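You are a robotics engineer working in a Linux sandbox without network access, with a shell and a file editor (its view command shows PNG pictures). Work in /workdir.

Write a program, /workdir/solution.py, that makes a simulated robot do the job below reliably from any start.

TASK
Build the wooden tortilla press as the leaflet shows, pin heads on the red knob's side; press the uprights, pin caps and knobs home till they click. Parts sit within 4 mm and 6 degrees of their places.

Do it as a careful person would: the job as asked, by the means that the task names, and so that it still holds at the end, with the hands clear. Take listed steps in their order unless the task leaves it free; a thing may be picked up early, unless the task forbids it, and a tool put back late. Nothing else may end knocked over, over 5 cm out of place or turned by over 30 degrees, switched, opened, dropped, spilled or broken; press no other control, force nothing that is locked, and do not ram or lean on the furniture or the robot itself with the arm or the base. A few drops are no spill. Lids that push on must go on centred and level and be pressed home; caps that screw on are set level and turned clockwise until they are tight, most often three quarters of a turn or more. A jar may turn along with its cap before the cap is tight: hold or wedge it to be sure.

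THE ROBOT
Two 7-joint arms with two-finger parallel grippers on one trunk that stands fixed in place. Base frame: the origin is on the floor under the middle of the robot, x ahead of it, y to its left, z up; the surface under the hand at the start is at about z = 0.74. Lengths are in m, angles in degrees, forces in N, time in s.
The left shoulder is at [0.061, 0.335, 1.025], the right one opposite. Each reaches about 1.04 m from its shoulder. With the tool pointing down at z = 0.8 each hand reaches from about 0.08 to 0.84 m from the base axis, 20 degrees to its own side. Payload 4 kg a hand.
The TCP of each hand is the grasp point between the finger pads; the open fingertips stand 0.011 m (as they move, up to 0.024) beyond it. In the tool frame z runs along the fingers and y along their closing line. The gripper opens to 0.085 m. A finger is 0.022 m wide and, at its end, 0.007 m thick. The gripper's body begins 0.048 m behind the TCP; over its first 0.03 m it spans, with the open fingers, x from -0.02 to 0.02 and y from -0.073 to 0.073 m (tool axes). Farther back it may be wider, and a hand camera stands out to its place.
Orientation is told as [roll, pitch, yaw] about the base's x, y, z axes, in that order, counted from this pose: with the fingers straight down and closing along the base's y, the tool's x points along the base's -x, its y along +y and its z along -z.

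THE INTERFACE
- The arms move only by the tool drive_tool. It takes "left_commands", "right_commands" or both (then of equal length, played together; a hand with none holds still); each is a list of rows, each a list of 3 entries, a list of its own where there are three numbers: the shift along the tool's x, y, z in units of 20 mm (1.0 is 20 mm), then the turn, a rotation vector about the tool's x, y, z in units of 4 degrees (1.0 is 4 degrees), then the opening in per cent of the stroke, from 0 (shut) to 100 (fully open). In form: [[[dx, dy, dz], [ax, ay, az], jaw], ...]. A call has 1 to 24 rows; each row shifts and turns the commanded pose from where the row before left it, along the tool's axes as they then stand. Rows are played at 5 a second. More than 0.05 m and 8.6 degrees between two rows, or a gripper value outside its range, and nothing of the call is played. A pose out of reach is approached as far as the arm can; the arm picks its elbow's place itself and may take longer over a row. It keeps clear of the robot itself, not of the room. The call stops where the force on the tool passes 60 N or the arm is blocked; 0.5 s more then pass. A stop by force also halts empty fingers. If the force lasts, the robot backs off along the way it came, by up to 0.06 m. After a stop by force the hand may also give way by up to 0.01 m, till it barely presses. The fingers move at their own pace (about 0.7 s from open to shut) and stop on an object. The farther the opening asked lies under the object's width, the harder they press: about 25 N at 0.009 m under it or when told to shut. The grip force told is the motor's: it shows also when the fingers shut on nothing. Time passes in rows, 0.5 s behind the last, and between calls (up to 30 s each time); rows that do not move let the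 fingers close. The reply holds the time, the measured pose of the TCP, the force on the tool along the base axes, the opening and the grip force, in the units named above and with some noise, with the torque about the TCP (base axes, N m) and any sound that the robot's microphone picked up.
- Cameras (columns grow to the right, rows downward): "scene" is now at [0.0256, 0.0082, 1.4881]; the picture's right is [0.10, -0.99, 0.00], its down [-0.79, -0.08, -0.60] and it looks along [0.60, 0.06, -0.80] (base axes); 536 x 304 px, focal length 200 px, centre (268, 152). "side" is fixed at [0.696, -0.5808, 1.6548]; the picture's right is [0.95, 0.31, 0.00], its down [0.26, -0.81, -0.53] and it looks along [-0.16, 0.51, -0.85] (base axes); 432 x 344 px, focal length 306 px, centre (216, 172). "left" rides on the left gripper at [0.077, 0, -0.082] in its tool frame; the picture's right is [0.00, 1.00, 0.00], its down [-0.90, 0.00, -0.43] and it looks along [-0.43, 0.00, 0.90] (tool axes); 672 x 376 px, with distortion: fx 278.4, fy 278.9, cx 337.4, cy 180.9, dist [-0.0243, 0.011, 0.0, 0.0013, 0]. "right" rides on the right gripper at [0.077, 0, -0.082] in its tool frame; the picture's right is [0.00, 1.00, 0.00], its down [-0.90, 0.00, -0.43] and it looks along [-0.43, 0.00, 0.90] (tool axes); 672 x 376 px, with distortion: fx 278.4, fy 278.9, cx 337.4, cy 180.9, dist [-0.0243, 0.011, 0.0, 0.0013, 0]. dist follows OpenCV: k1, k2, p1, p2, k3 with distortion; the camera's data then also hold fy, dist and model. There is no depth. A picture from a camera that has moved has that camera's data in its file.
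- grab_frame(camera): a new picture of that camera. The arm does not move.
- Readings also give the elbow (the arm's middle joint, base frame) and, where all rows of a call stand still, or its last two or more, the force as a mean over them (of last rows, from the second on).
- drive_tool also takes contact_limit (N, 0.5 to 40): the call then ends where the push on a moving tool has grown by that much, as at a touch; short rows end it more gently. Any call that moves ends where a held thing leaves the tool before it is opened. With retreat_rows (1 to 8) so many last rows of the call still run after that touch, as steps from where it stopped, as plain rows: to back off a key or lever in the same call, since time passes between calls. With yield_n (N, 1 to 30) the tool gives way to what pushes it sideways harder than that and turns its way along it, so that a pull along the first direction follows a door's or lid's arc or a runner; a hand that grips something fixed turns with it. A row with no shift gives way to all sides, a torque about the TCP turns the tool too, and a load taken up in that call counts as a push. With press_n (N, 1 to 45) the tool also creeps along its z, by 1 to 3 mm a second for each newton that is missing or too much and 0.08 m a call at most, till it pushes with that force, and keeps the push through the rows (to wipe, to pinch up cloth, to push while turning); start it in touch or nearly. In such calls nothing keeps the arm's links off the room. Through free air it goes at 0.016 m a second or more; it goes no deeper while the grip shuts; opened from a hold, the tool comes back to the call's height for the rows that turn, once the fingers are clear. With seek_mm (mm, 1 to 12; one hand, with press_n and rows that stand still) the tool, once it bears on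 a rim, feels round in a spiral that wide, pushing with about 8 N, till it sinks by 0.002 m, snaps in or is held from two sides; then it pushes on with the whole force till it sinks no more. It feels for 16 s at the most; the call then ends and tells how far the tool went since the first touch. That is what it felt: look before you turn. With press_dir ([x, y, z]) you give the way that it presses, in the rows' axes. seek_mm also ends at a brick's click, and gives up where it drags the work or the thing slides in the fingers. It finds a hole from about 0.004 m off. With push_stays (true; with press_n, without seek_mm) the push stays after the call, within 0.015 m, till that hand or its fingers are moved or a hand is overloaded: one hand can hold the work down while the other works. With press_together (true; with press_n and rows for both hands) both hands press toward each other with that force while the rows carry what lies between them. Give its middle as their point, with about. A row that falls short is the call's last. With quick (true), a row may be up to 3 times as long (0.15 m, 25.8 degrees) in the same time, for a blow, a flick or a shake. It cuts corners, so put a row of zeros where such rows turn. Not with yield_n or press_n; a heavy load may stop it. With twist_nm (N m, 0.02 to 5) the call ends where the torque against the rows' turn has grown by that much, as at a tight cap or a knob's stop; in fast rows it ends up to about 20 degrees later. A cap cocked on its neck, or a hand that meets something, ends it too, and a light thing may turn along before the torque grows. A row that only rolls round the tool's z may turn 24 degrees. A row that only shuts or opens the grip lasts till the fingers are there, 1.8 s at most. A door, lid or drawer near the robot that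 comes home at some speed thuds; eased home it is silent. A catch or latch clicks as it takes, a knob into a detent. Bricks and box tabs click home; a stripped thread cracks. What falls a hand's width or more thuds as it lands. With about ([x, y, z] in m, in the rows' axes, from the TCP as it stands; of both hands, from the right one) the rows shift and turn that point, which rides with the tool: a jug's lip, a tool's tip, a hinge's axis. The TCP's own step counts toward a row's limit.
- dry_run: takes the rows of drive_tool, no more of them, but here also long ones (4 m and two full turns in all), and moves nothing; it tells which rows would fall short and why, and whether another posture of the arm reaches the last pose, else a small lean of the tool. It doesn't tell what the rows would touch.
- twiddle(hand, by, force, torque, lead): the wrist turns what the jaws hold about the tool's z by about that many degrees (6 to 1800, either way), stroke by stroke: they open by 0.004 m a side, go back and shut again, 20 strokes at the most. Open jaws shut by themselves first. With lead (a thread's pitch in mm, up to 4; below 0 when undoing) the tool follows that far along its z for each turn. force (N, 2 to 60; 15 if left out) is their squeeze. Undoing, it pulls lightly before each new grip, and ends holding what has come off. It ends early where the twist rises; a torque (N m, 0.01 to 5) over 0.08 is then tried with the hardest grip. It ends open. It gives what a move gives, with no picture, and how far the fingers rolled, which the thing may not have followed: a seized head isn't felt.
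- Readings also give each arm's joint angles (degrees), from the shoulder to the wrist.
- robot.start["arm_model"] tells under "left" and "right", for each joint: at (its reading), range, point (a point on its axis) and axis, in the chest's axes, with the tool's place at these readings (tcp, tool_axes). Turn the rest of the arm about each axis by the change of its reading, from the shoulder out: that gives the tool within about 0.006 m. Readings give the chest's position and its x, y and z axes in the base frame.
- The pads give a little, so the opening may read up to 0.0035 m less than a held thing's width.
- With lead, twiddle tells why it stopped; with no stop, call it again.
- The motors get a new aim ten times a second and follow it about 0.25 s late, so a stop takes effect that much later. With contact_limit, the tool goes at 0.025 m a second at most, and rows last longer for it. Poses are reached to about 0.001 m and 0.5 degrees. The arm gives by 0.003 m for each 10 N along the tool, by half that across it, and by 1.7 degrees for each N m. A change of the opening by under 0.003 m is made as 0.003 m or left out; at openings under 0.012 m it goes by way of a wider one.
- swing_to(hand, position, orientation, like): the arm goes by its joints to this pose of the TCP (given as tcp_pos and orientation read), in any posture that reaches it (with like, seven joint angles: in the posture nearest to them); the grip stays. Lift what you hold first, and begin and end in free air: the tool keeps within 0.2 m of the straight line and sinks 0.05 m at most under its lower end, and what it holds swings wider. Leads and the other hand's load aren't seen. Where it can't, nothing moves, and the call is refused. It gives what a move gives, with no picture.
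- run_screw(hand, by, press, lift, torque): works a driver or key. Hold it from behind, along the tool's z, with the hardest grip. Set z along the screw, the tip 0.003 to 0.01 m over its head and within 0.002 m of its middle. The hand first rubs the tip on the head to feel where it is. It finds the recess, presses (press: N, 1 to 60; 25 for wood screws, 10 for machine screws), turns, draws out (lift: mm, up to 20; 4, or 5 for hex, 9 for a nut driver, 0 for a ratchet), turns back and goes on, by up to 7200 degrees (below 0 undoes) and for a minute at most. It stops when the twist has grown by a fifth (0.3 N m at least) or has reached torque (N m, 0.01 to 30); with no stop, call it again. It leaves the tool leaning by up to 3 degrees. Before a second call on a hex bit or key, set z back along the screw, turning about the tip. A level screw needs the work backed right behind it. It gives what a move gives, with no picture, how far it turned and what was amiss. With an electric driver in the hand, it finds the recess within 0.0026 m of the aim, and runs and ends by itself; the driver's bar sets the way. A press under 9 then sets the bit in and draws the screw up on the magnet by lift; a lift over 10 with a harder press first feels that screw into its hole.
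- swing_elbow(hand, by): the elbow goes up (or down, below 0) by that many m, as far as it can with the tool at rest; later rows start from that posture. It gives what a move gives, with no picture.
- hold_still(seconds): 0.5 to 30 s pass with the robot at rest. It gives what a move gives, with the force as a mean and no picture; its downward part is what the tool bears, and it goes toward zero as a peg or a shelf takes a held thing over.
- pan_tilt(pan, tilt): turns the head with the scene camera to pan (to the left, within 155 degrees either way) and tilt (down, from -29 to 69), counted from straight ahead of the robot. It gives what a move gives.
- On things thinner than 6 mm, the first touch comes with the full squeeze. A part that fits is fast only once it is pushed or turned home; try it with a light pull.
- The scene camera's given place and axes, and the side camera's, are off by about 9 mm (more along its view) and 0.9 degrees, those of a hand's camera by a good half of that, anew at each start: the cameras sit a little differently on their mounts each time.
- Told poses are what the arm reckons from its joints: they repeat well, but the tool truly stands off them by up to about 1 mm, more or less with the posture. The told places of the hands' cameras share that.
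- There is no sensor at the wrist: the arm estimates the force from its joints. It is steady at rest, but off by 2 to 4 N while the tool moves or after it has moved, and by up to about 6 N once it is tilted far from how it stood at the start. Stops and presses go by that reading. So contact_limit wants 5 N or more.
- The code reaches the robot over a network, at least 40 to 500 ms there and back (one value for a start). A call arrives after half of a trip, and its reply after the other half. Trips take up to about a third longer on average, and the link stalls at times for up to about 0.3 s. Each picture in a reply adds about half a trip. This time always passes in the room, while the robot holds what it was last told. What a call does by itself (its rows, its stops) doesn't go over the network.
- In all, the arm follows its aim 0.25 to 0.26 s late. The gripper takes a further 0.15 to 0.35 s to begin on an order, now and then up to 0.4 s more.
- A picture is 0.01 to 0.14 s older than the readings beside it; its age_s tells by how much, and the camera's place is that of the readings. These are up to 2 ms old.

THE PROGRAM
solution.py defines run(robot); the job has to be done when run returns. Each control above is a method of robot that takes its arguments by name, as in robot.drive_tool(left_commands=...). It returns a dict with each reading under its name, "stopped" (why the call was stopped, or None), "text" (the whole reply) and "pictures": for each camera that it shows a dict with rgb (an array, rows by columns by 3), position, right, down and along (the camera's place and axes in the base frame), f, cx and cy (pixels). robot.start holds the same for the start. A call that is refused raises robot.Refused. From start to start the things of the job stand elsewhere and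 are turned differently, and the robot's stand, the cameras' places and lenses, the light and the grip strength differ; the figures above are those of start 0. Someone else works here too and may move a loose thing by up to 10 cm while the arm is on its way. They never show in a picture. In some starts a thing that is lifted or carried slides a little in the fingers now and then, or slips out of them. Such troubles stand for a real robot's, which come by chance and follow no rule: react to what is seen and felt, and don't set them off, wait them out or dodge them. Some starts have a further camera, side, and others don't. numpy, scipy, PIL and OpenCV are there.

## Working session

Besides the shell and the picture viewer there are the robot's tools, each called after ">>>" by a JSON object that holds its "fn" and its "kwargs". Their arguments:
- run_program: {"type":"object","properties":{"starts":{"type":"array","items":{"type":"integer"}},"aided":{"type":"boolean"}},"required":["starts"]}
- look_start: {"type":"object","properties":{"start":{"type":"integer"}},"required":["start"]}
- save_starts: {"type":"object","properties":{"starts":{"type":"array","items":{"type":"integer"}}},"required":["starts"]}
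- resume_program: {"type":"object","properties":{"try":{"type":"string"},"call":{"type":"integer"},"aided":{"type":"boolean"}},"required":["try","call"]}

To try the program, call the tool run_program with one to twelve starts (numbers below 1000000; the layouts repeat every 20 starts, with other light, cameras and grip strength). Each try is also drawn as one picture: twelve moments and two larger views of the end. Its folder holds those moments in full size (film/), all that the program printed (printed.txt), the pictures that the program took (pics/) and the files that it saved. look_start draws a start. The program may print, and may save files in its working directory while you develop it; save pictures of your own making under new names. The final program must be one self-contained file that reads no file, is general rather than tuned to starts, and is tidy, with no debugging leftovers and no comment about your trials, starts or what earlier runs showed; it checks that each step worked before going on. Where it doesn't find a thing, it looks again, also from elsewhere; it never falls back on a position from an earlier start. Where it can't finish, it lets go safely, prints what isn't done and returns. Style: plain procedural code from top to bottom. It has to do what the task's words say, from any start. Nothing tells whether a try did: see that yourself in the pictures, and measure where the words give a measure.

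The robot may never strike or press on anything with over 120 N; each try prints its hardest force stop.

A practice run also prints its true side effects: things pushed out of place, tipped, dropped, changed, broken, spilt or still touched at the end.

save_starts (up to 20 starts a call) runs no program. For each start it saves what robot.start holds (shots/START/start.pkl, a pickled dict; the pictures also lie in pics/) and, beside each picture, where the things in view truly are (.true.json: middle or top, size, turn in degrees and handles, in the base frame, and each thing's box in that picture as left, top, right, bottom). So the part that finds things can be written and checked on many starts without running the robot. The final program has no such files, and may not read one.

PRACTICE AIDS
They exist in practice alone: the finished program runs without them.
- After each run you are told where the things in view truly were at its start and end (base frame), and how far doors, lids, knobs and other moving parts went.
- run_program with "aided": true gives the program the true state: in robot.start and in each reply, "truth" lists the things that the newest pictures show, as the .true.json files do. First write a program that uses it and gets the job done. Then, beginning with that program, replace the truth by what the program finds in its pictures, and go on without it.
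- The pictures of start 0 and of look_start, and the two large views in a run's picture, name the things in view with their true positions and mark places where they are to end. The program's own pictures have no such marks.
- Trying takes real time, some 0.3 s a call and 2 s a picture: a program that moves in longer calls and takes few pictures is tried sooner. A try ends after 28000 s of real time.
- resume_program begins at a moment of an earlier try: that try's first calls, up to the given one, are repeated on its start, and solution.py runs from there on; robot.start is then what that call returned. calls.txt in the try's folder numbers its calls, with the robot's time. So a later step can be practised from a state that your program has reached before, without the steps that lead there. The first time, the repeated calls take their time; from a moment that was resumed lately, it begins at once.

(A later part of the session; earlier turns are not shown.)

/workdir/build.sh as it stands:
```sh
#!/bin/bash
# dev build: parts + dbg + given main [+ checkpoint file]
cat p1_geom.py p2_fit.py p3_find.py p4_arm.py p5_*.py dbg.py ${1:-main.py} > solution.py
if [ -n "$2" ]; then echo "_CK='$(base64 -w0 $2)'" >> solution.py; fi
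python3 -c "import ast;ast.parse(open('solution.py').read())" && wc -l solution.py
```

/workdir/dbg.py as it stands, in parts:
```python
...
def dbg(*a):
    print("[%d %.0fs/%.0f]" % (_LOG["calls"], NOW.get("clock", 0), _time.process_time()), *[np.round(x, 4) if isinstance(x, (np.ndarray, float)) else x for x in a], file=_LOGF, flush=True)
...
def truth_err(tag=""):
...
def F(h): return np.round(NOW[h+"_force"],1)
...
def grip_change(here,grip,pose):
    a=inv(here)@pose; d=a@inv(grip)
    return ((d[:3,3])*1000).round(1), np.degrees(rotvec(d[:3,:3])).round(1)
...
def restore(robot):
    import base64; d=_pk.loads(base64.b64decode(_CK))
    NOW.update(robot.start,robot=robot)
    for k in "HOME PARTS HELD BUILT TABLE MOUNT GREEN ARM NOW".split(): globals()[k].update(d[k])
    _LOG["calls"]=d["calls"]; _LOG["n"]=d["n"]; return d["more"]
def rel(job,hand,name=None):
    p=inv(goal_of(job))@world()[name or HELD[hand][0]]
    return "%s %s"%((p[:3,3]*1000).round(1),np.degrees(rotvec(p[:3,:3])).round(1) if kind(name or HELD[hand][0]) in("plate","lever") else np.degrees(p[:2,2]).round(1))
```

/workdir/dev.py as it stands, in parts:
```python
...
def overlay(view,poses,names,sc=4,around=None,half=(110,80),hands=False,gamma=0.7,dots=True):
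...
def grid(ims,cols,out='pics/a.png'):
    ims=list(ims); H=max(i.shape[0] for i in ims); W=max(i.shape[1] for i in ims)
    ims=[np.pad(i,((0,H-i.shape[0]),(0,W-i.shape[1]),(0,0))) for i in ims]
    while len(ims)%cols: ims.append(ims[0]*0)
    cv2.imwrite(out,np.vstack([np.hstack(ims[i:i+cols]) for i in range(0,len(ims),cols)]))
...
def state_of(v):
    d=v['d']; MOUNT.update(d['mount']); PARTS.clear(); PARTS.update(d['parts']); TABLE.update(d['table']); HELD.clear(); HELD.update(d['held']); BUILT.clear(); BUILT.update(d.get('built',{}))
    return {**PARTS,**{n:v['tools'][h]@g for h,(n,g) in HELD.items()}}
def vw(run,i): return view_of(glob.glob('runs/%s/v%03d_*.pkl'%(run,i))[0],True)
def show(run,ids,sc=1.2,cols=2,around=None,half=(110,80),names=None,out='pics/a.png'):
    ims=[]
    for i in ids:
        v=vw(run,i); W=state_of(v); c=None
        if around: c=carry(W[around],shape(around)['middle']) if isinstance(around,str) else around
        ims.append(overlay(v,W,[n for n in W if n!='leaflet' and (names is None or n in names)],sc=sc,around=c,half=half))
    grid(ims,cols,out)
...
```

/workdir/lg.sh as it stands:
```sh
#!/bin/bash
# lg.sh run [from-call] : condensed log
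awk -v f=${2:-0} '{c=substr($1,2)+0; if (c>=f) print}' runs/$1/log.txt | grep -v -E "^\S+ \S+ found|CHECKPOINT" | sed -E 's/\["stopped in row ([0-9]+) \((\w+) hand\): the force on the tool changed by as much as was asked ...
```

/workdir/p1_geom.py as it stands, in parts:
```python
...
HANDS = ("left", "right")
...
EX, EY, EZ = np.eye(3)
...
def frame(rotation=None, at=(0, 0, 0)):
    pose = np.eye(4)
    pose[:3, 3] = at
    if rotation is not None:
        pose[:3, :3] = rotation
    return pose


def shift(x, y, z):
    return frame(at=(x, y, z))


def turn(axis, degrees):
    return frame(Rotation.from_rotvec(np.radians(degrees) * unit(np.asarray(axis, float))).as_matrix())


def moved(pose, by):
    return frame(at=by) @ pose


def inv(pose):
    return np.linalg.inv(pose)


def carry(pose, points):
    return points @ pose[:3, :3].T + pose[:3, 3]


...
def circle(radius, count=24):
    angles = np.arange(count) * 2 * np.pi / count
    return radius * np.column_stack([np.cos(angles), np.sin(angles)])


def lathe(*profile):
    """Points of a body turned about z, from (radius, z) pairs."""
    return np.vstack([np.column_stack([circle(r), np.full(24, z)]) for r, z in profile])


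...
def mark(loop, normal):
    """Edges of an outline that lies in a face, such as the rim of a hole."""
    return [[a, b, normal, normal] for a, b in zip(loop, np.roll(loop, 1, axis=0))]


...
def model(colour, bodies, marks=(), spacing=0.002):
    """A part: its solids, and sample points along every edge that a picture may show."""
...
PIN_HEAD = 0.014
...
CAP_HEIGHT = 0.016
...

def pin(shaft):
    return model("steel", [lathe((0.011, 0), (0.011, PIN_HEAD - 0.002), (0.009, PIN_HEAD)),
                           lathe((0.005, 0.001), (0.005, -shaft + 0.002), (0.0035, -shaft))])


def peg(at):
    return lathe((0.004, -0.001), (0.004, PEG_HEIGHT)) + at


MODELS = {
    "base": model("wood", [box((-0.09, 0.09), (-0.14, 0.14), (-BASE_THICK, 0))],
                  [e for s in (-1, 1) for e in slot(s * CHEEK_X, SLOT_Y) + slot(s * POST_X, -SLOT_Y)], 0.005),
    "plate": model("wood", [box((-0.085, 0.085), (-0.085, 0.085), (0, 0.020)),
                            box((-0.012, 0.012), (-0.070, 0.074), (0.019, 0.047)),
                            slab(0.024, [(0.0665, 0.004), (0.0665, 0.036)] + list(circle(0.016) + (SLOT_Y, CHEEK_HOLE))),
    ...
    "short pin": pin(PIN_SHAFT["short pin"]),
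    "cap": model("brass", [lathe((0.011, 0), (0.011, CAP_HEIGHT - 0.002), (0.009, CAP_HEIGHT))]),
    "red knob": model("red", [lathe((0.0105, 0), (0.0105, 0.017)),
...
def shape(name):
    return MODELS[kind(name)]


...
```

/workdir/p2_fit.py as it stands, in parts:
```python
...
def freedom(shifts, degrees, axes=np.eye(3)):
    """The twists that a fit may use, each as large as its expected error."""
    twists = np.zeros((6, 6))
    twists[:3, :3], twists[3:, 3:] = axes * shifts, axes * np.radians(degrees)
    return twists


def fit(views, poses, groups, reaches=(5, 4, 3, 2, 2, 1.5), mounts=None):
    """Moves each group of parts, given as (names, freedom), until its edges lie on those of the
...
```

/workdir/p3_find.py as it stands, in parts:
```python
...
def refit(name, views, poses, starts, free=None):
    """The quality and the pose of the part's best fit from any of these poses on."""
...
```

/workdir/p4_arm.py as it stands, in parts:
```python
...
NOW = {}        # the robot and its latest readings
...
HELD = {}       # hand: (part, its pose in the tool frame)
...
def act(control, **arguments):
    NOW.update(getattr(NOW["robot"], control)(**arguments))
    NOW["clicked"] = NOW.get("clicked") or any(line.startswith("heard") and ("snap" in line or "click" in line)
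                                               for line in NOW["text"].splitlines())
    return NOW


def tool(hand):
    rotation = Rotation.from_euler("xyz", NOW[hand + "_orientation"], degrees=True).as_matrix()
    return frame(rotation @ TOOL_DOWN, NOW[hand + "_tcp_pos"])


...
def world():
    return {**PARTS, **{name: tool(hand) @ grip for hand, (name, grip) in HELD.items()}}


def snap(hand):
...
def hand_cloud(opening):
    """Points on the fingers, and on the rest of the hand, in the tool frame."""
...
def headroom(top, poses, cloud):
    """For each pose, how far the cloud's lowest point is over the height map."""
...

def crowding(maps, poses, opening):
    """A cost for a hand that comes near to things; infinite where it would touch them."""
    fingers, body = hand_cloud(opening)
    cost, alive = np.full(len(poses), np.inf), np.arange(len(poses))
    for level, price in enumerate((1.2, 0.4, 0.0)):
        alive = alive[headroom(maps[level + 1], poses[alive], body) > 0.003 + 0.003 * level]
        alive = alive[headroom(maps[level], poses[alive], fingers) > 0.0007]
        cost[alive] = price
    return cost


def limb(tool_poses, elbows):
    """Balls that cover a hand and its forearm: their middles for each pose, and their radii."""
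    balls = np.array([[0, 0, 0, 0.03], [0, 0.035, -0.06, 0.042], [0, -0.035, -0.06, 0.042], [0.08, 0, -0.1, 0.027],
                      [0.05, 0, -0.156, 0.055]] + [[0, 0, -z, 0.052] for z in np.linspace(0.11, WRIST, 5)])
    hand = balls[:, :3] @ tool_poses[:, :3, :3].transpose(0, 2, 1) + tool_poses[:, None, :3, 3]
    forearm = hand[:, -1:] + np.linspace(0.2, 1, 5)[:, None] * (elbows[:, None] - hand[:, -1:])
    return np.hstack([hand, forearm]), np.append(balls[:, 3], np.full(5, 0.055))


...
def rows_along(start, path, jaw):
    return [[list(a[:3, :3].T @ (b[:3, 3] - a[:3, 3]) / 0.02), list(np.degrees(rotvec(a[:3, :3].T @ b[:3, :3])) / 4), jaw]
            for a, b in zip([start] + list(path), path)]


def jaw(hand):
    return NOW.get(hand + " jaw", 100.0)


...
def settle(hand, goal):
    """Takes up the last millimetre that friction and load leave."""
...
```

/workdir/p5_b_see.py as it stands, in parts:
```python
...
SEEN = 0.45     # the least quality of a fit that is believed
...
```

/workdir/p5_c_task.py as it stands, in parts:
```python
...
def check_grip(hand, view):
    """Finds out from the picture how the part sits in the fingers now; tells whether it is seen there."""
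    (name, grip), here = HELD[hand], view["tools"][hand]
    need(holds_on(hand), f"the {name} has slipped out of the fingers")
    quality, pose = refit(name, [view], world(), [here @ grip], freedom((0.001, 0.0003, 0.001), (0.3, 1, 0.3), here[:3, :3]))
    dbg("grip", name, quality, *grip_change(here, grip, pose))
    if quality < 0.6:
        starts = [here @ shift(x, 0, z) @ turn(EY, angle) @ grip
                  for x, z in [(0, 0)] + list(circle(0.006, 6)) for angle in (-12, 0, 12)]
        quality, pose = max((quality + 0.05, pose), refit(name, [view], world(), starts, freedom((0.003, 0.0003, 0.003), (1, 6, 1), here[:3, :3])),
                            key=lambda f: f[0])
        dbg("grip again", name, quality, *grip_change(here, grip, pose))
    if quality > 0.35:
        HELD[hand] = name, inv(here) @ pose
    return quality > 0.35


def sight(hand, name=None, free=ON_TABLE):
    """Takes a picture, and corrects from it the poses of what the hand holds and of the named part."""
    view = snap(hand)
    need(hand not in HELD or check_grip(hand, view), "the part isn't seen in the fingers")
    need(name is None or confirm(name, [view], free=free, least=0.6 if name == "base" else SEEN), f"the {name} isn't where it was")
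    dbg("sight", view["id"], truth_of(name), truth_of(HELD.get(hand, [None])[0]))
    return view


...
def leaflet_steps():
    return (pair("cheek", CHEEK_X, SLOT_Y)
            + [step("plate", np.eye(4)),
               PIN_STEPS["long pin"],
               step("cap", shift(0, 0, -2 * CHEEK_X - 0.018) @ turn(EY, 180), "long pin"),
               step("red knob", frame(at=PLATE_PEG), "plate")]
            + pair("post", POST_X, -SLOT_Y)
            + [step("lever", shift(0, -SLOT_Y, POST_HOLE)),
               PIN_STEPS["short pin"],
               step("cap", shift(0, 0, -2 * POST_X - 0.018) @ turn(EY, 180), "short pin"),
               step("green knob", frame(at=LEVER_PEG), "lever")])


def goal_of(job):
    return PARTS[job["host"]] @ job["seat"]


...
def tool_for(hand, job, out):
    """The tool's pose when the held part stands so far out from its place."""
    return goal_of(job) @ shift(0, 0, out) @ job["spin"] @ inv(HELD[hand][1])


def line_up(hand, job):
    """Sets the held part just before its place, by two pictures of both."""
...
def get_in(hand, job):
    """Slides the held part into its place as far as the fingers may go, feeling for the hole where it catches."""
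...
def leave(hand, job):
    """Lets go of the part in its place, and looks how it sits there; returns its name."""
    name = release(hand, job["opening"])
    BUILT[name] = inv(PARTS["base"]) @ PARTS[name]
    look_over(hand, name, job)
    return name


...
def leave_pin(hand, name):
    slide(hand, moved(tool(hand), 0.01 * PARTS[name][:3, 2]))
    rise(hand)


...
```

```bash
cd /workdir; ./lg.sh 013_start0 0 200 | awk '!/confirm/ || /confirm (base|plate|long|cap)/'
```

```text
[287 574s/1] STEP 2 plate
[287 574s/2] take plate left cost 0.0023 lean 0 0 open 0.038 False
[292 584s/2] confirm plate 0.7388 [0.6 0. ]
[292 584s/2] sight 48 plate err [-0.7 0.2 0.2] tilt 0/0 
[298 596s/2] shut 0.024 25.0 [0.9 -0.2 0.4]
[301 598s/2] grip plate 0.6966 [0.5 0.1 1.1] [0. -0. -0.1]
[301 598s/2] sight 49 plate err [-0.7 -0.5 -0.5] tilt 0/0
[301 598s/2] bring plate 0.0006 0.032 0
[305 604s/3] grip plate 0.7077 [-0. 0.1 0.6] [0.1 0.2 0. ]
[305 604s/3] confirm base 0.8238 [0.9 0.1]
[305 604s/3] sight 50 base err [-0.2 -0.4 0. ] tilt 0/0 plate err [0.2 0.2 -0.7] tilt 0/1
[311 613s/3] grip plate 0.7536 [0.1 -0. -0.6] [-0. -0.1 0.2]
[311 613s/3] sight 51 plate err [-0.4 0.3 0. ] tilt 0/0
[311 613s/3] confirm base 0.7753 [0.6 0.1]
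[315 621s/3] felt [0.3 0.3 -0.5] [-0.1 -0.1 0.1] [0.9 0.5 -2.3]
[320 628s/4] confirm base 0.6613 [0.6 0.2]
[320 628s/4] sight 52 base err [-0.5 -0.4 -0.2] tilt 0/0 
[320 628s/4] confirm plate 0.5759 [0.4 0.1]
[320 628s/4] sits plate [0.1 0.3 -0.2] [-0. -0.1 0.1] plate err [0.2 0.2 0.1] tilt 0/0
[320 628s/4] STEP 3 long pin
[320 628s/5] take long pin right cost 1.6286 lean 15 15 open 0.036 False
[327 643s/5] confirm long pin 0.8199 [0.1 0.2]
[327 643s/5] sight 53 long pin err [-0.4 -0.4 0.2] tilt 0/180 
[335 658s/5] shut 0.0221 24.4 [-0.6 -1.4 0.7]
[338 660s/6] grip long pin 0.832 [-0.3 0.2 -0.3] [0.1 -0.2 -0. ]
[338 660s/6] sight 54 long pin err [-1. -1.1 0. ] tilt 0/180
[338 660s/6] bring long pin 1.5103 0.026 76
[340 671s/6] swing_to {'hand': 'right'} []
[344 677s/7] grip long pin 0.7658 [0.2 0. -0.1] [0. -0.1 -0. ]
[344 677s/7] confirm base 0.7248 [0.4 0. ]
[344 677s/7] sight 55 base err [-0.5 0. -0.3] tilt 0/0 long pin err [-0.1 0.4 -1.2] tilt 89/90
[352 689s/7] grip long pin 0.6833 [-0.1 0. 0.1] [0. 0.1 -0. ]
[352 689s/7] sight 56 long pin err [0. 0.2 -1.6] tilt 90/90
[352 689s/7] confirm base 0.7003 [0.4 0. ]
[355 698s/7] felt [-0.3 0.4 9.7] [-0. 0.] [-1.2 -3.2 -1.9]
[360 704s/8] confirm base 0.8246 [1.4 0.1]
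[360 704s/8] sight 57 base err [-0.1 -0.9 0. ] tilt 0/0 
[360 704s/8] confirm long pin 0.8148 [0.4 0. ]
[360 704s/8] sits long pin [0.2 0.3 9.8] [0. 0.] long pin err [0.6 -1. 0.8] tilt 90/90
[364 716s/8] poke long pin right 60 1.3206
[366 717s/8] confirm base 0.609 [1.7 0.2]
[366 717s/8] sight 58 base err [-0.8 0.7 0.2] tilt 0/0 
[371 726s/8] pushed [0. 0. 0.4] [0. 0.] [-1.9 -4.5 -0.2]
[376 732s/9] confirm base 0.5911 [0.6 0. ]
[376 732s/9] TROUBLE the base isn't where it was
[407 780s/12] confirm base 0.8311 [0.6 0. ]
[407 780s/14] confirm cap 1 0.8618 [0.2 0.2]
[407 780s/14] confirm cap 2 0.8502 [0.3 0.8]
[407 780s/15] STEP 3 long pin
[410 793s/15] poke long pin right 60 1.3206
[412 794s/16] confirm base 0.7997 [0.5 0.1]
[412 794s/16] sight 66 base err [-0.2 -0.1 -0.2] tilt 0/0 
[417 803s/16] pushed [0. 0. -0.3] [0. -0.] [-1.2 -4.7 -0.5]
[422 809s/16] confirm base 0.8155 [0.3 0. ]
[422 809s/16] sight 67 base err [-0.4 -0.3 -0.2] tilt 0/0 
[422 809s/16] confirm long pin 0.7665 [0.7 0. ]
[422 809s/16] sits long pin [0.5 0.5 0.3] [0. 0.] long pin err [0.3 -0.2 0.4] tilt 90/90
[422 809s/16] STEP 4 cap
[422 809s/18] take cap 2 left cost 2.8794 lean 30 30 open 0.036 False
[430 829s/18] confirm cap 2 0.6302 [0.2 0. ]
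[430 829s/18] sight 68 cap 2 err [-0.3 -0.6 -0. ] tilt 0/0 
[437 842s/18] shut 0.0221 24.9 [-0.5 -0.9 -1.2]
[440 845s/19] grip cap 2 0.75 [0.4 0.1 0.4] [0. -0. 0.]
[440 845s/19] sight 69 cap 2 err [-0.5 0.5 -1.6] tilt 0/0
[440 845s/19] bring cap 2 1.2006 0.03 64
[447 864s/19] poke long pin right 60 1.3206
[449 866s/19] confirm base 0.7929 [0.2 0. ]
[449 866s/19] sight 70 base err [-0.2 -0.4 -0.2] tilt 0/0 
[454 874s/19] pushed [0. 0. -0.5] [0. -0.] [-0.9 -4.4 0.1]
[456 875s/20] grip cap 2 0.3086 [-0.1 0.1 0.1] [-0. -0.1 -0. ]
[456 875s/20] grip again cap 2 0.5625 [-2.3 0.1 6.7] [0. -10.9 0. ]
[456 875s/21] confirm base 0.6844 [0.4 0.2]
[456 875s/21] sight 71 base err [-0.1 -0.7 -0.1] tilt 0/0 cap 2 err [3.3 -10.1 2.4] tilt 99/90
[464 887s/21] grip cap 2 0.5009 [-0. 0.1 -0.2] [0. 0. 0.]
[464 887s/21] grip again cap 2 0.7031 [-5.2 0.2 -0.4] [-0.1 11. -0.1]
[464 887s/21] sight 72 cap 2 err [2. -9.9 0.1] tilt 80/81
[464 887s/22] confirm base 0.592 [0.2 0. ]
[467 893s/22] TROUBLE stop
```

View /workdir/runs/013_start0/film.png

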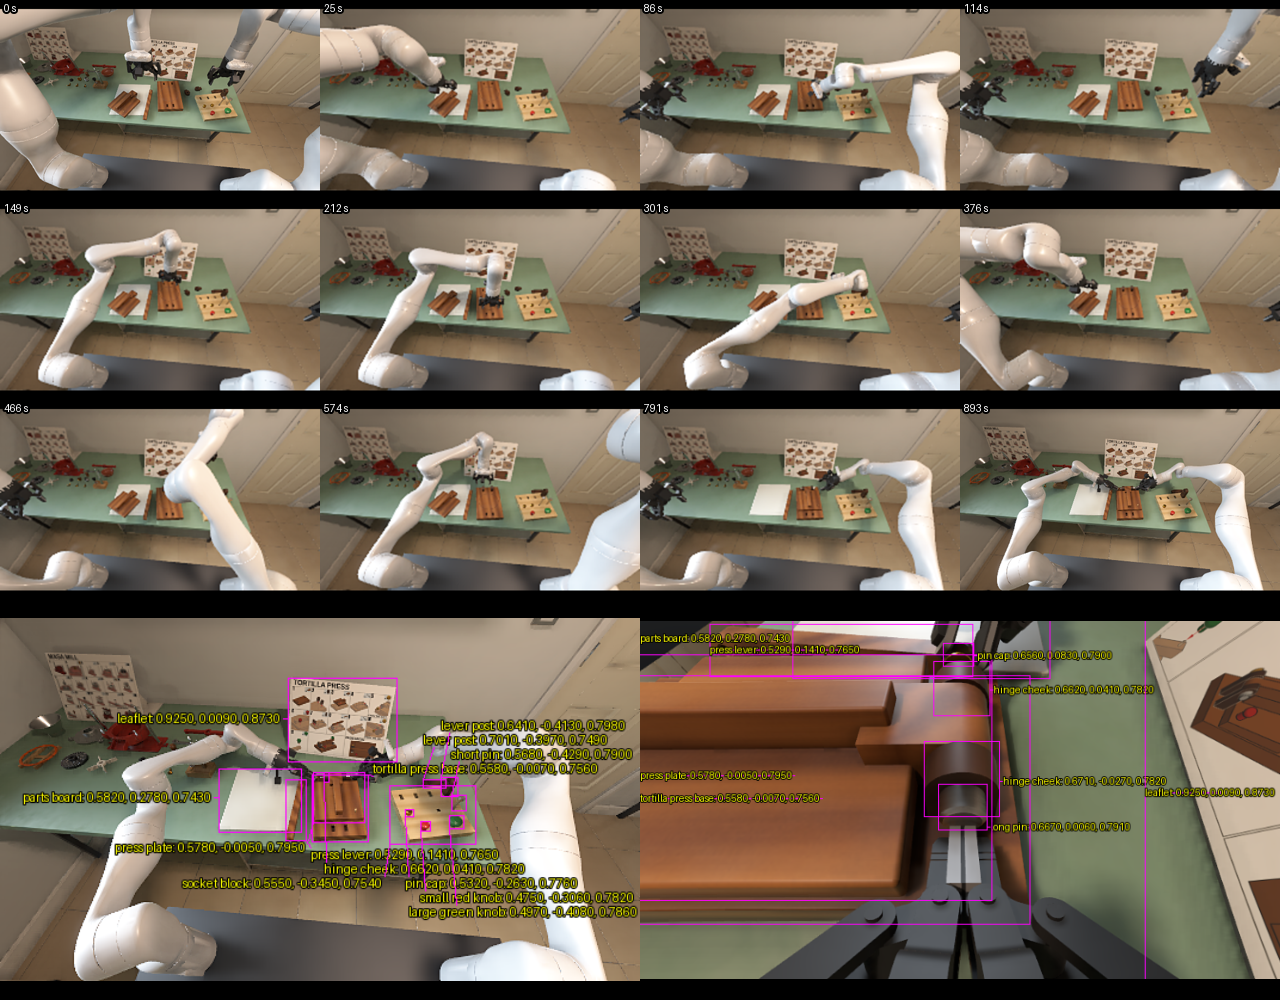

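```bash
cd /workdir && python3 - <<'E'
from dev import *
ims=[]
for i in (69,71,72):
    v=vw('013_start0',i); W=state_of(v); c=carry(W['cap 2'],shape('cap')['middle'])
    ims.append(overlay(v,W,[n for n in W if n!='leaflet'],sc=3,around=c,half=(100,80)))
for i in (69,71,72):
    v=vw('013_start0',i); W=state_of(v); c=carry(W['cap 2'],shape('cap')['middle'])
    ims.append(overlay(v,W,[],sc=3,around=c,half=(100,80)))
grid(ims,3)
show('013_start0',[56,59,58,72],sc=1.3,cols=2,out='pics/b.png')
E
```

```text
(no output)
```

View /workdir/pics/a.png

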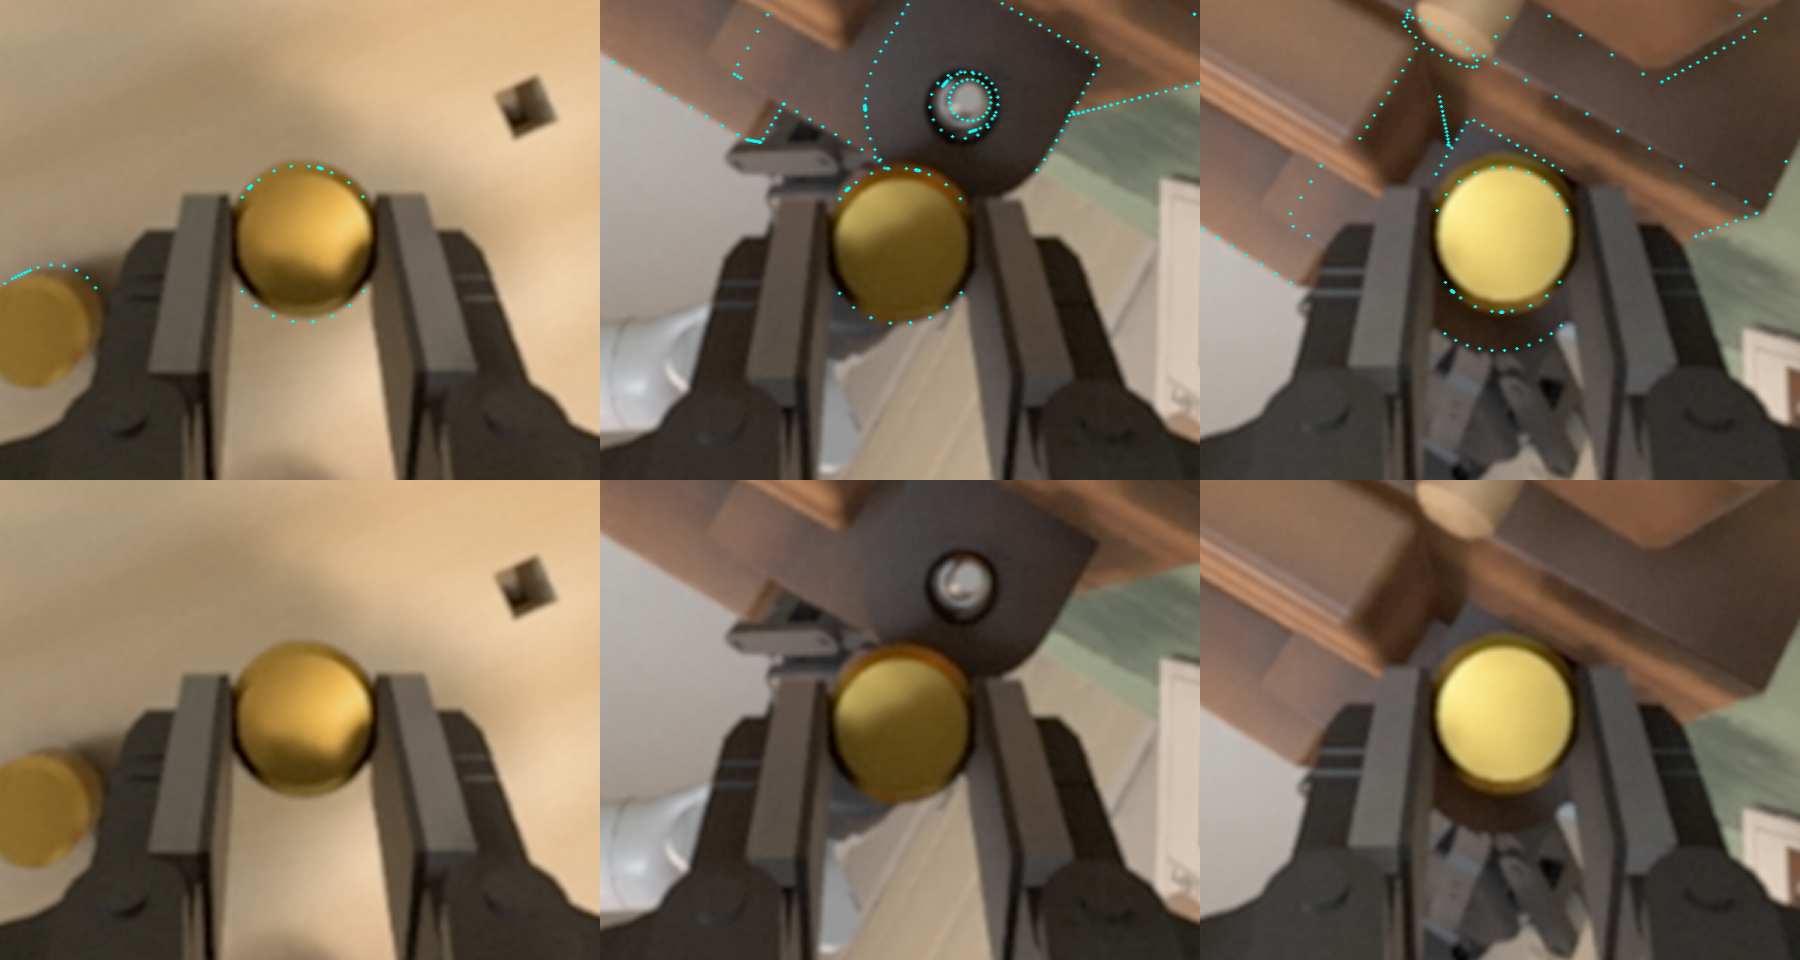

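View /workdir/pics/b.png

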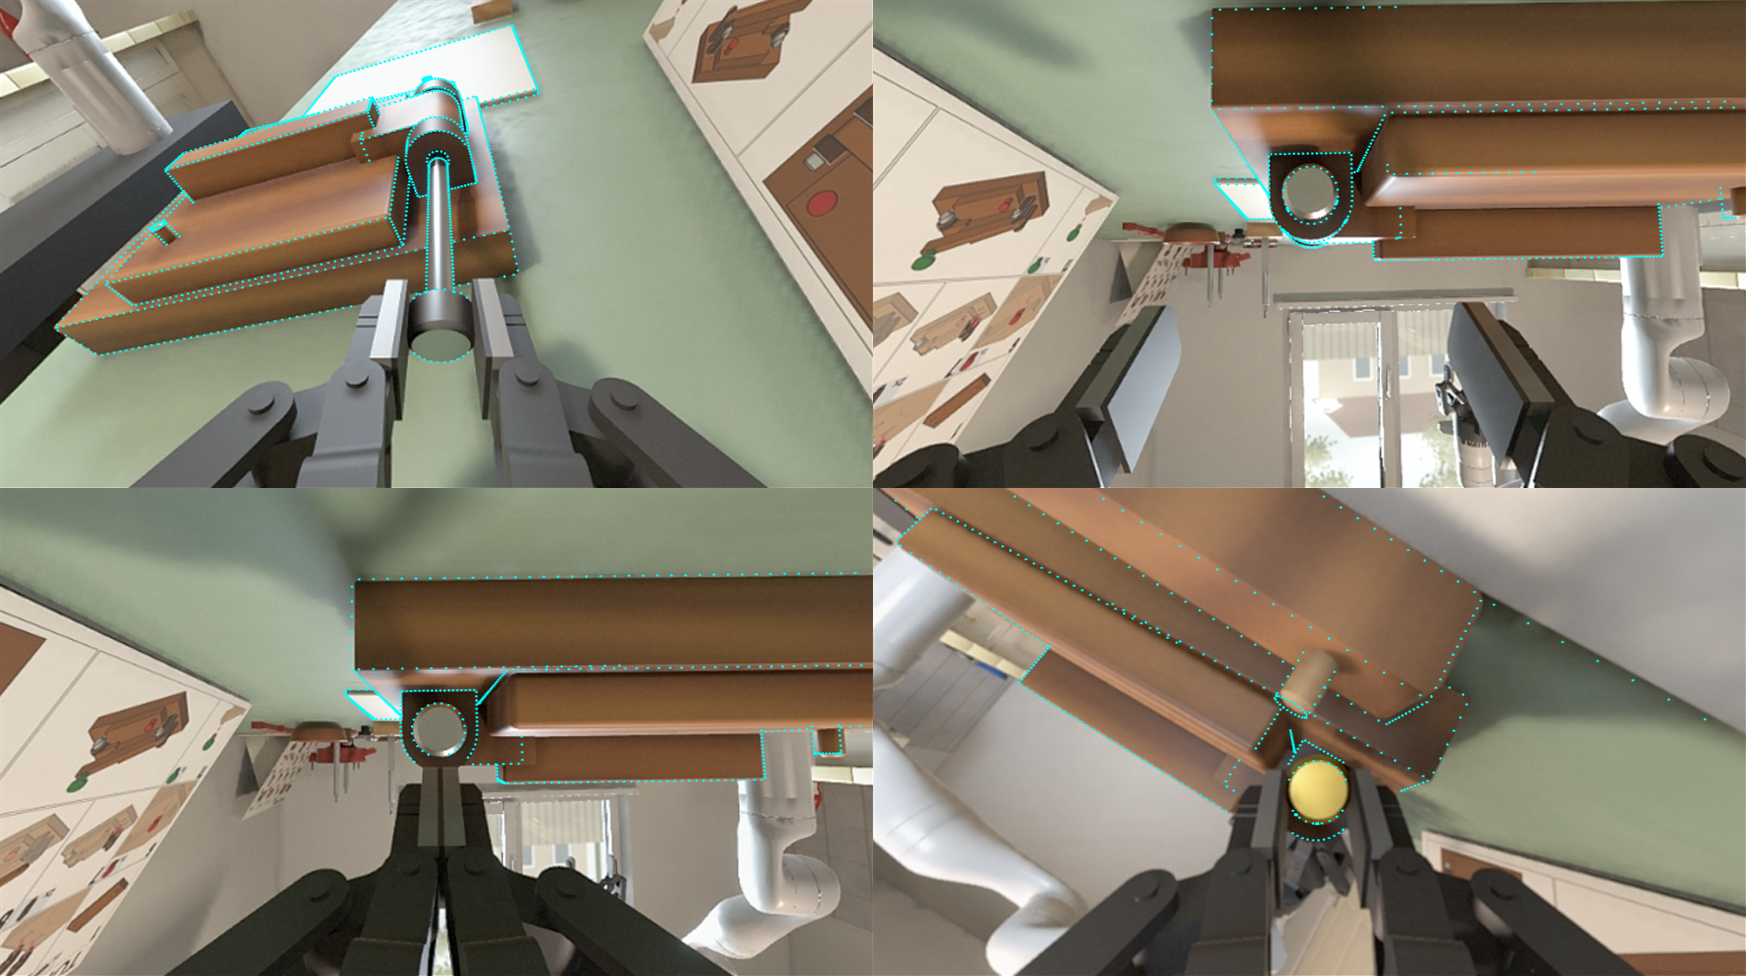

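```bash
cd /workdir && cat > t14.py <<'E'
from dev import *
run='013_start0'
V=[vw(run,i) for i in (69,71,72)]
g0=V[0]['d']['held']['left'][1]
print(g0)
for c in (0.0005,0.001,0.0015,0.002):
  for ch in (0.001,0.002):
    m=model("brass",[lathe((0.011,0),(0.011,CAP_HEIGHT-ch),(0.011-c,CAP_HEIGHT))], mark(lathe((0.011-c,CAP_HEIGHT)),EZ))
    MODELS['cap']=m; out=[]
    for v in V:
        W=state_of(v); here=v['tools']['left']; W['cap 2']=here@g0
        f,((h,n),)=fit([v],W,[(['cap 2'],freedom((0.001, 0.0003, 0.001), (0.3, 1, 0.3), here[:3, :3]))],(4,3,2,1.5,1.5))
        d=inv(here)@f['cap 2']@inv(g0)
        out.append('%d/%d %s'%(h,n,((carry(inv(here)@f['cap 2'],m['middle'])-carry(g0,m['middle']))*1000).round(1)))
    print(c,ch,out)
E
python3 t14.py; python3 - <<'E'
import os; os.chdir('/workdir')
from dev import *
import glob
ims=[]
v=vw('013_start0',68); W=state_of(v); ims.append(overlay(v,W,['cap 2'],sc=8,around=carry(W['cap 2'],shape('cap')['middle']),half=(40,35)))
v=vw('013_start0',56); W=state_of(v); ims.append(overlay(v,W,['long pin'],sc=8,around=carry(W['long pin'],np.array([0,0,.006])),half=(40,35)))
ims.append(overlay(v,W,[],sc=8,around=carry(W['long pin'],np.array([0,0,-.1])),half=(40,35)))
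v=vw('013_start0',53); W=state_of(v); ims.append(overlay(v,W,['long pin'],sc=8,around=carry(W['long pin'],np.array([0,0,.006])),half=(40,35)))
v=vw('013_start0',57); W=state_of(v); ims.append(overlay(v,W,['long pin'],sc=8,around=carry(W['long pin'],np.array([0,0,.006])),half=(40,35)))
ims.append(overlay(v,W,[],sc=8,around=carry(W['long pin'],np.array([0,0,-.09])),half=(40,35)))
grid(ims,3)
E
```

```text
[[ 0.8365 -0.2241  0.5    -0.0034]
 [-0.2588 -0.9659  0.      0.    ]
 [ 0.483  -0.1294 -0.866   0.0306]
 [ 0.      0.      0.      1.    ]]
0.0005 0.001 ['56/72 [0.6 0.1 0.2]', '38/72 [-0.2 -0.   0.5]', '49/72 [-0.2 -0.1  0.3]']
0.0005 0.002 ['45/58 [0.6 0.1 0.2]', '26/58 [-0.3 -0.2  0.1]', '29/58 [-0.4 -0.1  0.2]']
0.001 0.001 ['39/54 [ 0.4 -0.   0.2]', '30/54 [ 0.1 -0.   0. ]', '42/56 [ 0.2 -0.   0. ]']
0.001 0.002 ['53/74 [ 0.3 -0.1 -0.1]', '50/74 [ 0.1 -0.   0.1]', '55/74 [ 0.3  0.  -0.1]']
0.0015 0.001 ['50/56 [0.3 0.1 0.7]', '31/56 [0.3 0.1 0.4]', '51/56 [0.3 0.1 0.4]']
0.0015 0.002 ['66/78 [0.3 0.1 0.6]', '54/78 [0.3 0.1 0.5]', '74/78 [0.4 0.1 0.4]']
0.002 0.001 ['46/56 [0.5 0.1 0.3]', '17/56 [ 0.1 -0.   0.1]', '37/56 [ 0.3 -0.   0.2]']
0.002 0.002 ['45/54 [0.5 0.1 0.2]', '20/54 [0.2 0.  0.2]', '37/54 [ 0.3 -0.   0.1]']
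```

View /workdir/pics/a.png

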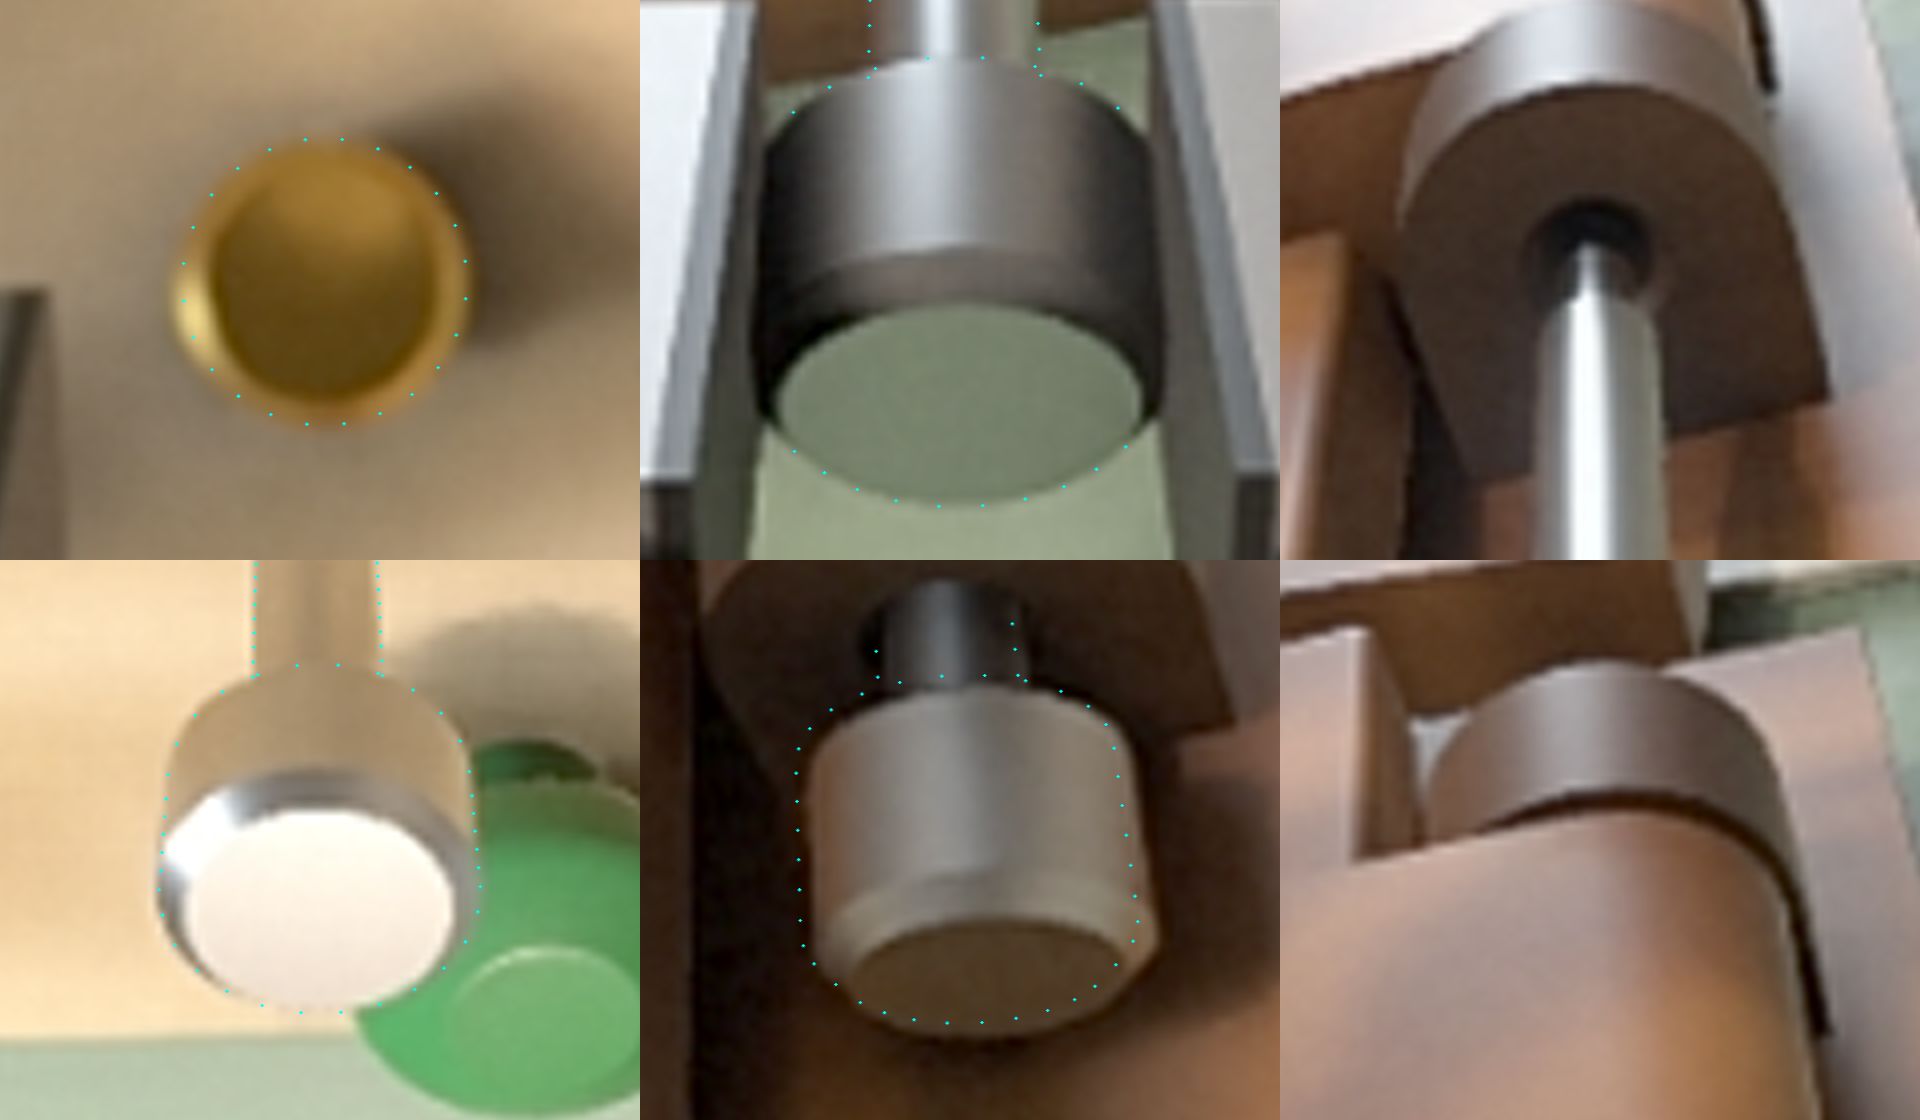

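```bash
cd /workdir && cat > ed.py <<'E'
def sub(f,a,b,n=1):
    s=open(f).read(); assert s.count(a)>=1,(f,a); assert n==0 or s.count(a)==1,("many",f,a); open(f,'w').write(s.replace(a,b))
def between(f,a,b,new):
    s=open(f).read(); i=s.index(a); j=s.index(b,i) if b else len(s); open(f,'w').write(s[:i]+new+s[j:])
E
python3 - <<'E'
import os; os.chdir('/workdir')
from ed import *
between('p1_geom.py','def pin(shaft):','def peg(at):','''def stud(colour, height, *more):
    """A pin's head or its cap: a short cylinder with a flat, chamfered end."""
    end = (0.0095, height)
    return model(colour, [lathe((0.011, 0), (0.011, height - 0.0019), end), *more], mark(lathe(end), EZ))


def pin(shaft):
    return stud("steel", PIN_HEAD, lathe((0.005, 0.001), (0.005, -shaft + 0.005), (0.003, -shaft)))


''')
between('p1_geom.py','    "cap": model(','    "red knob"','    "cap": stud("brass", CAP_HEIGHT),\n')
between('p4_arm.py','def crowding(','def limb(','''def crowding(maps, poses, opening):
    """A cost for a hand that comes near to things; infinite where it would touch them."""
    fingers, body = hand_cloud(opening)
    total = np.zeros(len(poses))
    for cloud, levels, prices in ((body, maps[1:], (1.0, 0.35, 0.0)), (fingers, maps[:3], (0.8, 0.3, 0.0))):
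        cost, alive = np.full(len(poses), np.inf), np.flatnonzero(np.isfinite(total))
        for level, (top, price) in enumerate(zip(levels, prices)):
            alive = alive[headroom(top, poses[alive], cloud) > (0.003 + 0.004 * level if cloud is body else 0.0007)]
            cost[alive] = price
        total += cost
    return total


''')
between('p5_c_task.py','    if quality < 0.6:\n        starts = [here','    if quality > 0.35:','''    if quality < 0.55:
        starts = [here @ shift(x, 0, z) @ turn(EY, angle) @ grip
                  for x, z in [(0, 0)] + list(circle(0.006, 6)) for angle in (-12, 0, 12)]
        slipped = refit(name, [view], world(), starts, freedom((0.003, 0.0003, 0.003), (1, 6, 1), here[:3, :3]))
        dbg("grip again", name, slipped[0], *grip_change(here, grip, slipped[1]))
        if slipped[0] > max(SEEN, quality + 0.15):
            quality, pose = slipped
''')
sub('p5_c_task.py','''    if quality > 0.35:
        HELD[hand] = name, inv(here) @ pose
    return quality > 0.35''','''    if quality > 0.3:
        HELD[hand] = name, inv(here) @ pose
    return quality > 0.3''')
sub('p5_c_task.py',', free=free, least=0.6 if name == "base" else SEEN)',', free=free)')
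E
cat > mcap.py <<'E'

GIVE = np.array([0.00015, 0.00015, 0.0003])
def both(paths, rest=0, **options):
    rows = {hand + "_commands": rows_along(tool(hand), path, jaw(hand)) + [[[0, 0, 0], [0, 0, 0], jaw(hand)]] * rest for hand, path in paths.items()}
    return not act("drive_tool", **rows, **options)["stopped"]
def run(robot):
    job = restore(robot)["job"]
    hand, backing = "left", "right"
    HELD[hand] = "cap 2", frame(Rotation.from_matrix([[0.8365,-0.2241,0.5],[-0.2588,-0.9659,0],[0.483,-0.1294,-0.866]]).as_matrix(), (-0.0031, 0, 0.0308))
    settle(hand, moved(tool_for(hand, job, 0.018), 0.02 * EZ))
    line_up(hand, job)
    get_in(hand, job)
    dbg("forces", F(hand), F(backing))
    inward = -goal_of(job)[:3, 2]
    start = {h: tool(h) for h in HANDS}
    if VARIANT == 0:
        both({h: [] for h in HANDS}, rest=10, press_n=32, press_together=True)
    else:
        goals = {h: start[h] @ frame(at=GIVE * (start[h][:3, :3].T @ inward) * f) for h, f in ((hand, 38), (backing, -32))}
        both({h: [moved(start[h], (goals[h] - start[h])[:3, 3] * s) for s in np.linspace(0.1, 1, 10)] for h in HANDS}, rest=3)
    dbg("squeezed", rel(job, hand), F(hand), F(backing), [((tool(h) - start[h])[:3, 3] * 1000).round(1) for h in HANDS], NOW["left_ft_torque"], NOW["right_ft_torque"])
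    snap(backing); truth_err()
    both({h: [tool(h)] for h in HANDS}, rest=2)
    dbg("after", rel(job, hand), F(hand), F(backing), [((tool(h) - start[h])[:3, 3] * 1000).round(1) for h in HANDS])
    leave_pin(backing, job["host"])
    dbg("left", rel(job, hand), F(hand), F(backing))
    name = leave(hand, job)
    truth_err()
VARIANT = 0
E
./build.sh mcap.py runs/013_start0/ck0467.pkl
```

```text
1997 solution.py
```

>>> {"fn": "resume_program", "kwargs": {"try": "013_start0", "call": 467, "aided": true}}

```text
start 0: the program crashed; ended at 928 s after 23 calls; force stops 0; side effects: none; picture: runs/014_start0/film.png
truly, at the start (base frame, m): tortilla press base middle [0.629, -0.008, 0.756], turned -83.0 degrees; long pin middle [0.556, -0.373, 0.802], turned -78.0 degrees; short pin middle [0.568, -0.429, 0.79], turned -78.0 degrees; press plate middle [0.537, 0.31, 0.769], turned -119.0 degrees; press lever middle [0.529, 0.141, 0.765], turned -92.0 degrees; hinge cheek middle [0.722, -0.244, 0.749], turned -75.0 degrees; hinge cheek middle [0.674, -0.152, 0.749], turned 28.0 degrees; lever post middle [0.701, -0.397, 0.749], turned 95.0 degrees; lever post middle [0.641, -0.413, 0.798], turned -78.0 degrees; pin cap middle [0.544, -0.318, 0.776], turned -78.0 degrees; pin cap middle [0.532, -0.263, 0.776], turned -78.0 degrees; small red knob middle [0.475, -0.306, 0.782], turned -78.0 degrees; large green knob middle [0.497, -0.408, 0.786], turned -78.0 degrees; socket block middle [0.555, -0.345, 0.754], turned -78.0 degrees; parts board middle [0.582, 0.278, 0.743], turned -87.0 degrees
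truly, at the end (base frame, m): tortilla press base middle [0.557, -0.025, 0.756], turned -85.0 degrees; long pin middle [0.667, -0.016, 0.791], turned -175.0 degrees; short pin middle [0.568, -0.429, 0.79], turned -78.0 degrees; press plate middle [0.577, -0.023, 0.795], turned -85.0 degrees; press lever middle [0.529, 0.141, 0.765], turned -92.0 degrees; hinge cheek middle [0.669, -0.049, 0.782], turned -84.0 degrees; hinge cheek middle [0.663, 0.019, 0.782], turned 95.0 degrees; lever post middle [0.701, -0.397, 0.749], turned 95.0 degrees; lever post middle [0.641, -0.413, 0.798], turned -78.0 degrees; pin cap middle [0.662, 0.037, 0.791], turned 5.0 degrees; pin cap middle [0.532, -0.263, 0.776], turned -78.0 degrees; small red knob middle [0.475, -0.306, 0.782], turned -78.0 degrees; large green knob middle [0.497, -0.408, 0.786], turned -78.0 degrees; leaflet middle [0.925, 0.009, 0.873], turned -96.0 degrees; parts board middle [0.582, 0.278, 0.743], turned -87.0 degrees; socket block middle [0.555, -0.345, 0.754], turned -78.0 degrees
Traceback (most recent call last):
  File "solution.py", line 1994, in run
    name = leave(hand, job)
  File "solution.py", line 1726, in leave
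    look_over(hand, name, job)
    ~~~~~~~~~^^^^^^^^^^^^^^^^^
  File "solution.py", line 1742, in look_over
    view = sight(hand, "base", ON_BASE)
  File "solution.py", line 1458, in sight
    need(name is None or confirm(name, [view], free=free), f"the {name} isn't where it was")
    ~~~~^^^^^^^^^^^^^^^^^^^^^^^^^^^^^^^^^^^^^^^^^^^^^^^^^^^^^^^^^^^^^^^^^^^^^^^^^^^^^^^^^^^^
  File "solution.py", line 640, in need
    raise RuntimeError(trouble)
RuntimeError: the base isn't where it was
```

```bash
cd /workdir; ./lg.sh 014_start0 0 400; wc -l runs/013_start0/calls.txt; tail -3 runs/013_start0/calls.txt
```

```text
[470 896s/2] grip cap 2 0.3892 [0.2 0.1 0.2] [0. -0.1 0. ]
[470 896s/2] grip again cap 2 0.5026 [2.3 0.2 2.5] [0. -11.8 -0. ]
[470 896s/2] confirm base 0.6046 [0.1 0.1]
[470 896s/2] sight 73 base err [0.2 -0.7 -0.1] tilt 0/0 cap 2 err [1.1 -0.5 0.9] tilt 90/90
[475 903s/3] grip cap 2 0.368 [0.2 0. 0. ] [0. 0.2 0. ]
[475 903s/3] grip again cap 2 0.5 [-2.1 0. -0.5] [0. 12.5 0. ]
[475 903s/3] sight 74 cap 2 err [0.2 -1.2 0. ] tilt 89/90
[475 903s/4] confirm base 0.6961 [0.8 0. ]
[479 911s/4] felt [-0.1 -0.4 1.8] [0.2 -0.2] [-0.1 0.7 -1.5]
[479 911s/4] forces [-0.1 0.7 -1.5] [0. -3.5 0.4]
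[480 914s/4] {'press_n': 32, 'press_together': True} ['heard: snap']
[480 914s/4] squeezed [-6.4 2. -3.4] [0.7 0.1] [-8.8 32.2 4.2] [-1.3 -31.5 1.9] [array([7.2, -4.4, 0.9]), array([5.8, 0.9, 0.9])] [-0.03, 0.07, -0.73] [-0.15, -0.45, -0.27]
[482 915s/4] est-truth base [-5.3 -1.2 0. ]; long pin [-6.2 -0. 0. ]; short pin [-0.6 0.2 0.4]; plate [-5.7 -0.6 0.3]; lever [-0.3 -0.2 0.3]; cheek 2 [-5.9 -0.8 -0. ]; cheek 1 [-5.6 -0.4 -0.2]; post 2 [-0.2 -0.3 0. ]; post 1 [-0.1 0. 0.4]; cap 2 [1.3 -4.5 0.3]; cap 1 [-0.1 0.3 0. ]; red knob [-0.4 0.6 -0.2]; green knob [-0.3 -0.5 -0.2]; board [-0.6 0.4 0. ]; leaflet [3.7 -2. -0.5]; block [-0.4 0.4
[483 917s/4] after [-6.5 2. -3.6] [0.7 0.1] [-8.8 32.1 4.1] [-1.2 -31.4 2. ] [array([7.3, -4.5, 0.9]), array([5.8, 0.9, 0.8])]
[485 920s/4] left [0.8 0.9 -24.1] [-0.2 -0.1] [0.3 1.1 3.2] [-1.3 -0.5 -0.2]
[490 927s/4] confirm base 0.3306 [0.9 0.2]
467 runs/013_start0/calls.txt
465 890.2 s drive_tool
466 891.7 s drive_tool
467 893.2 s drive_tool
```

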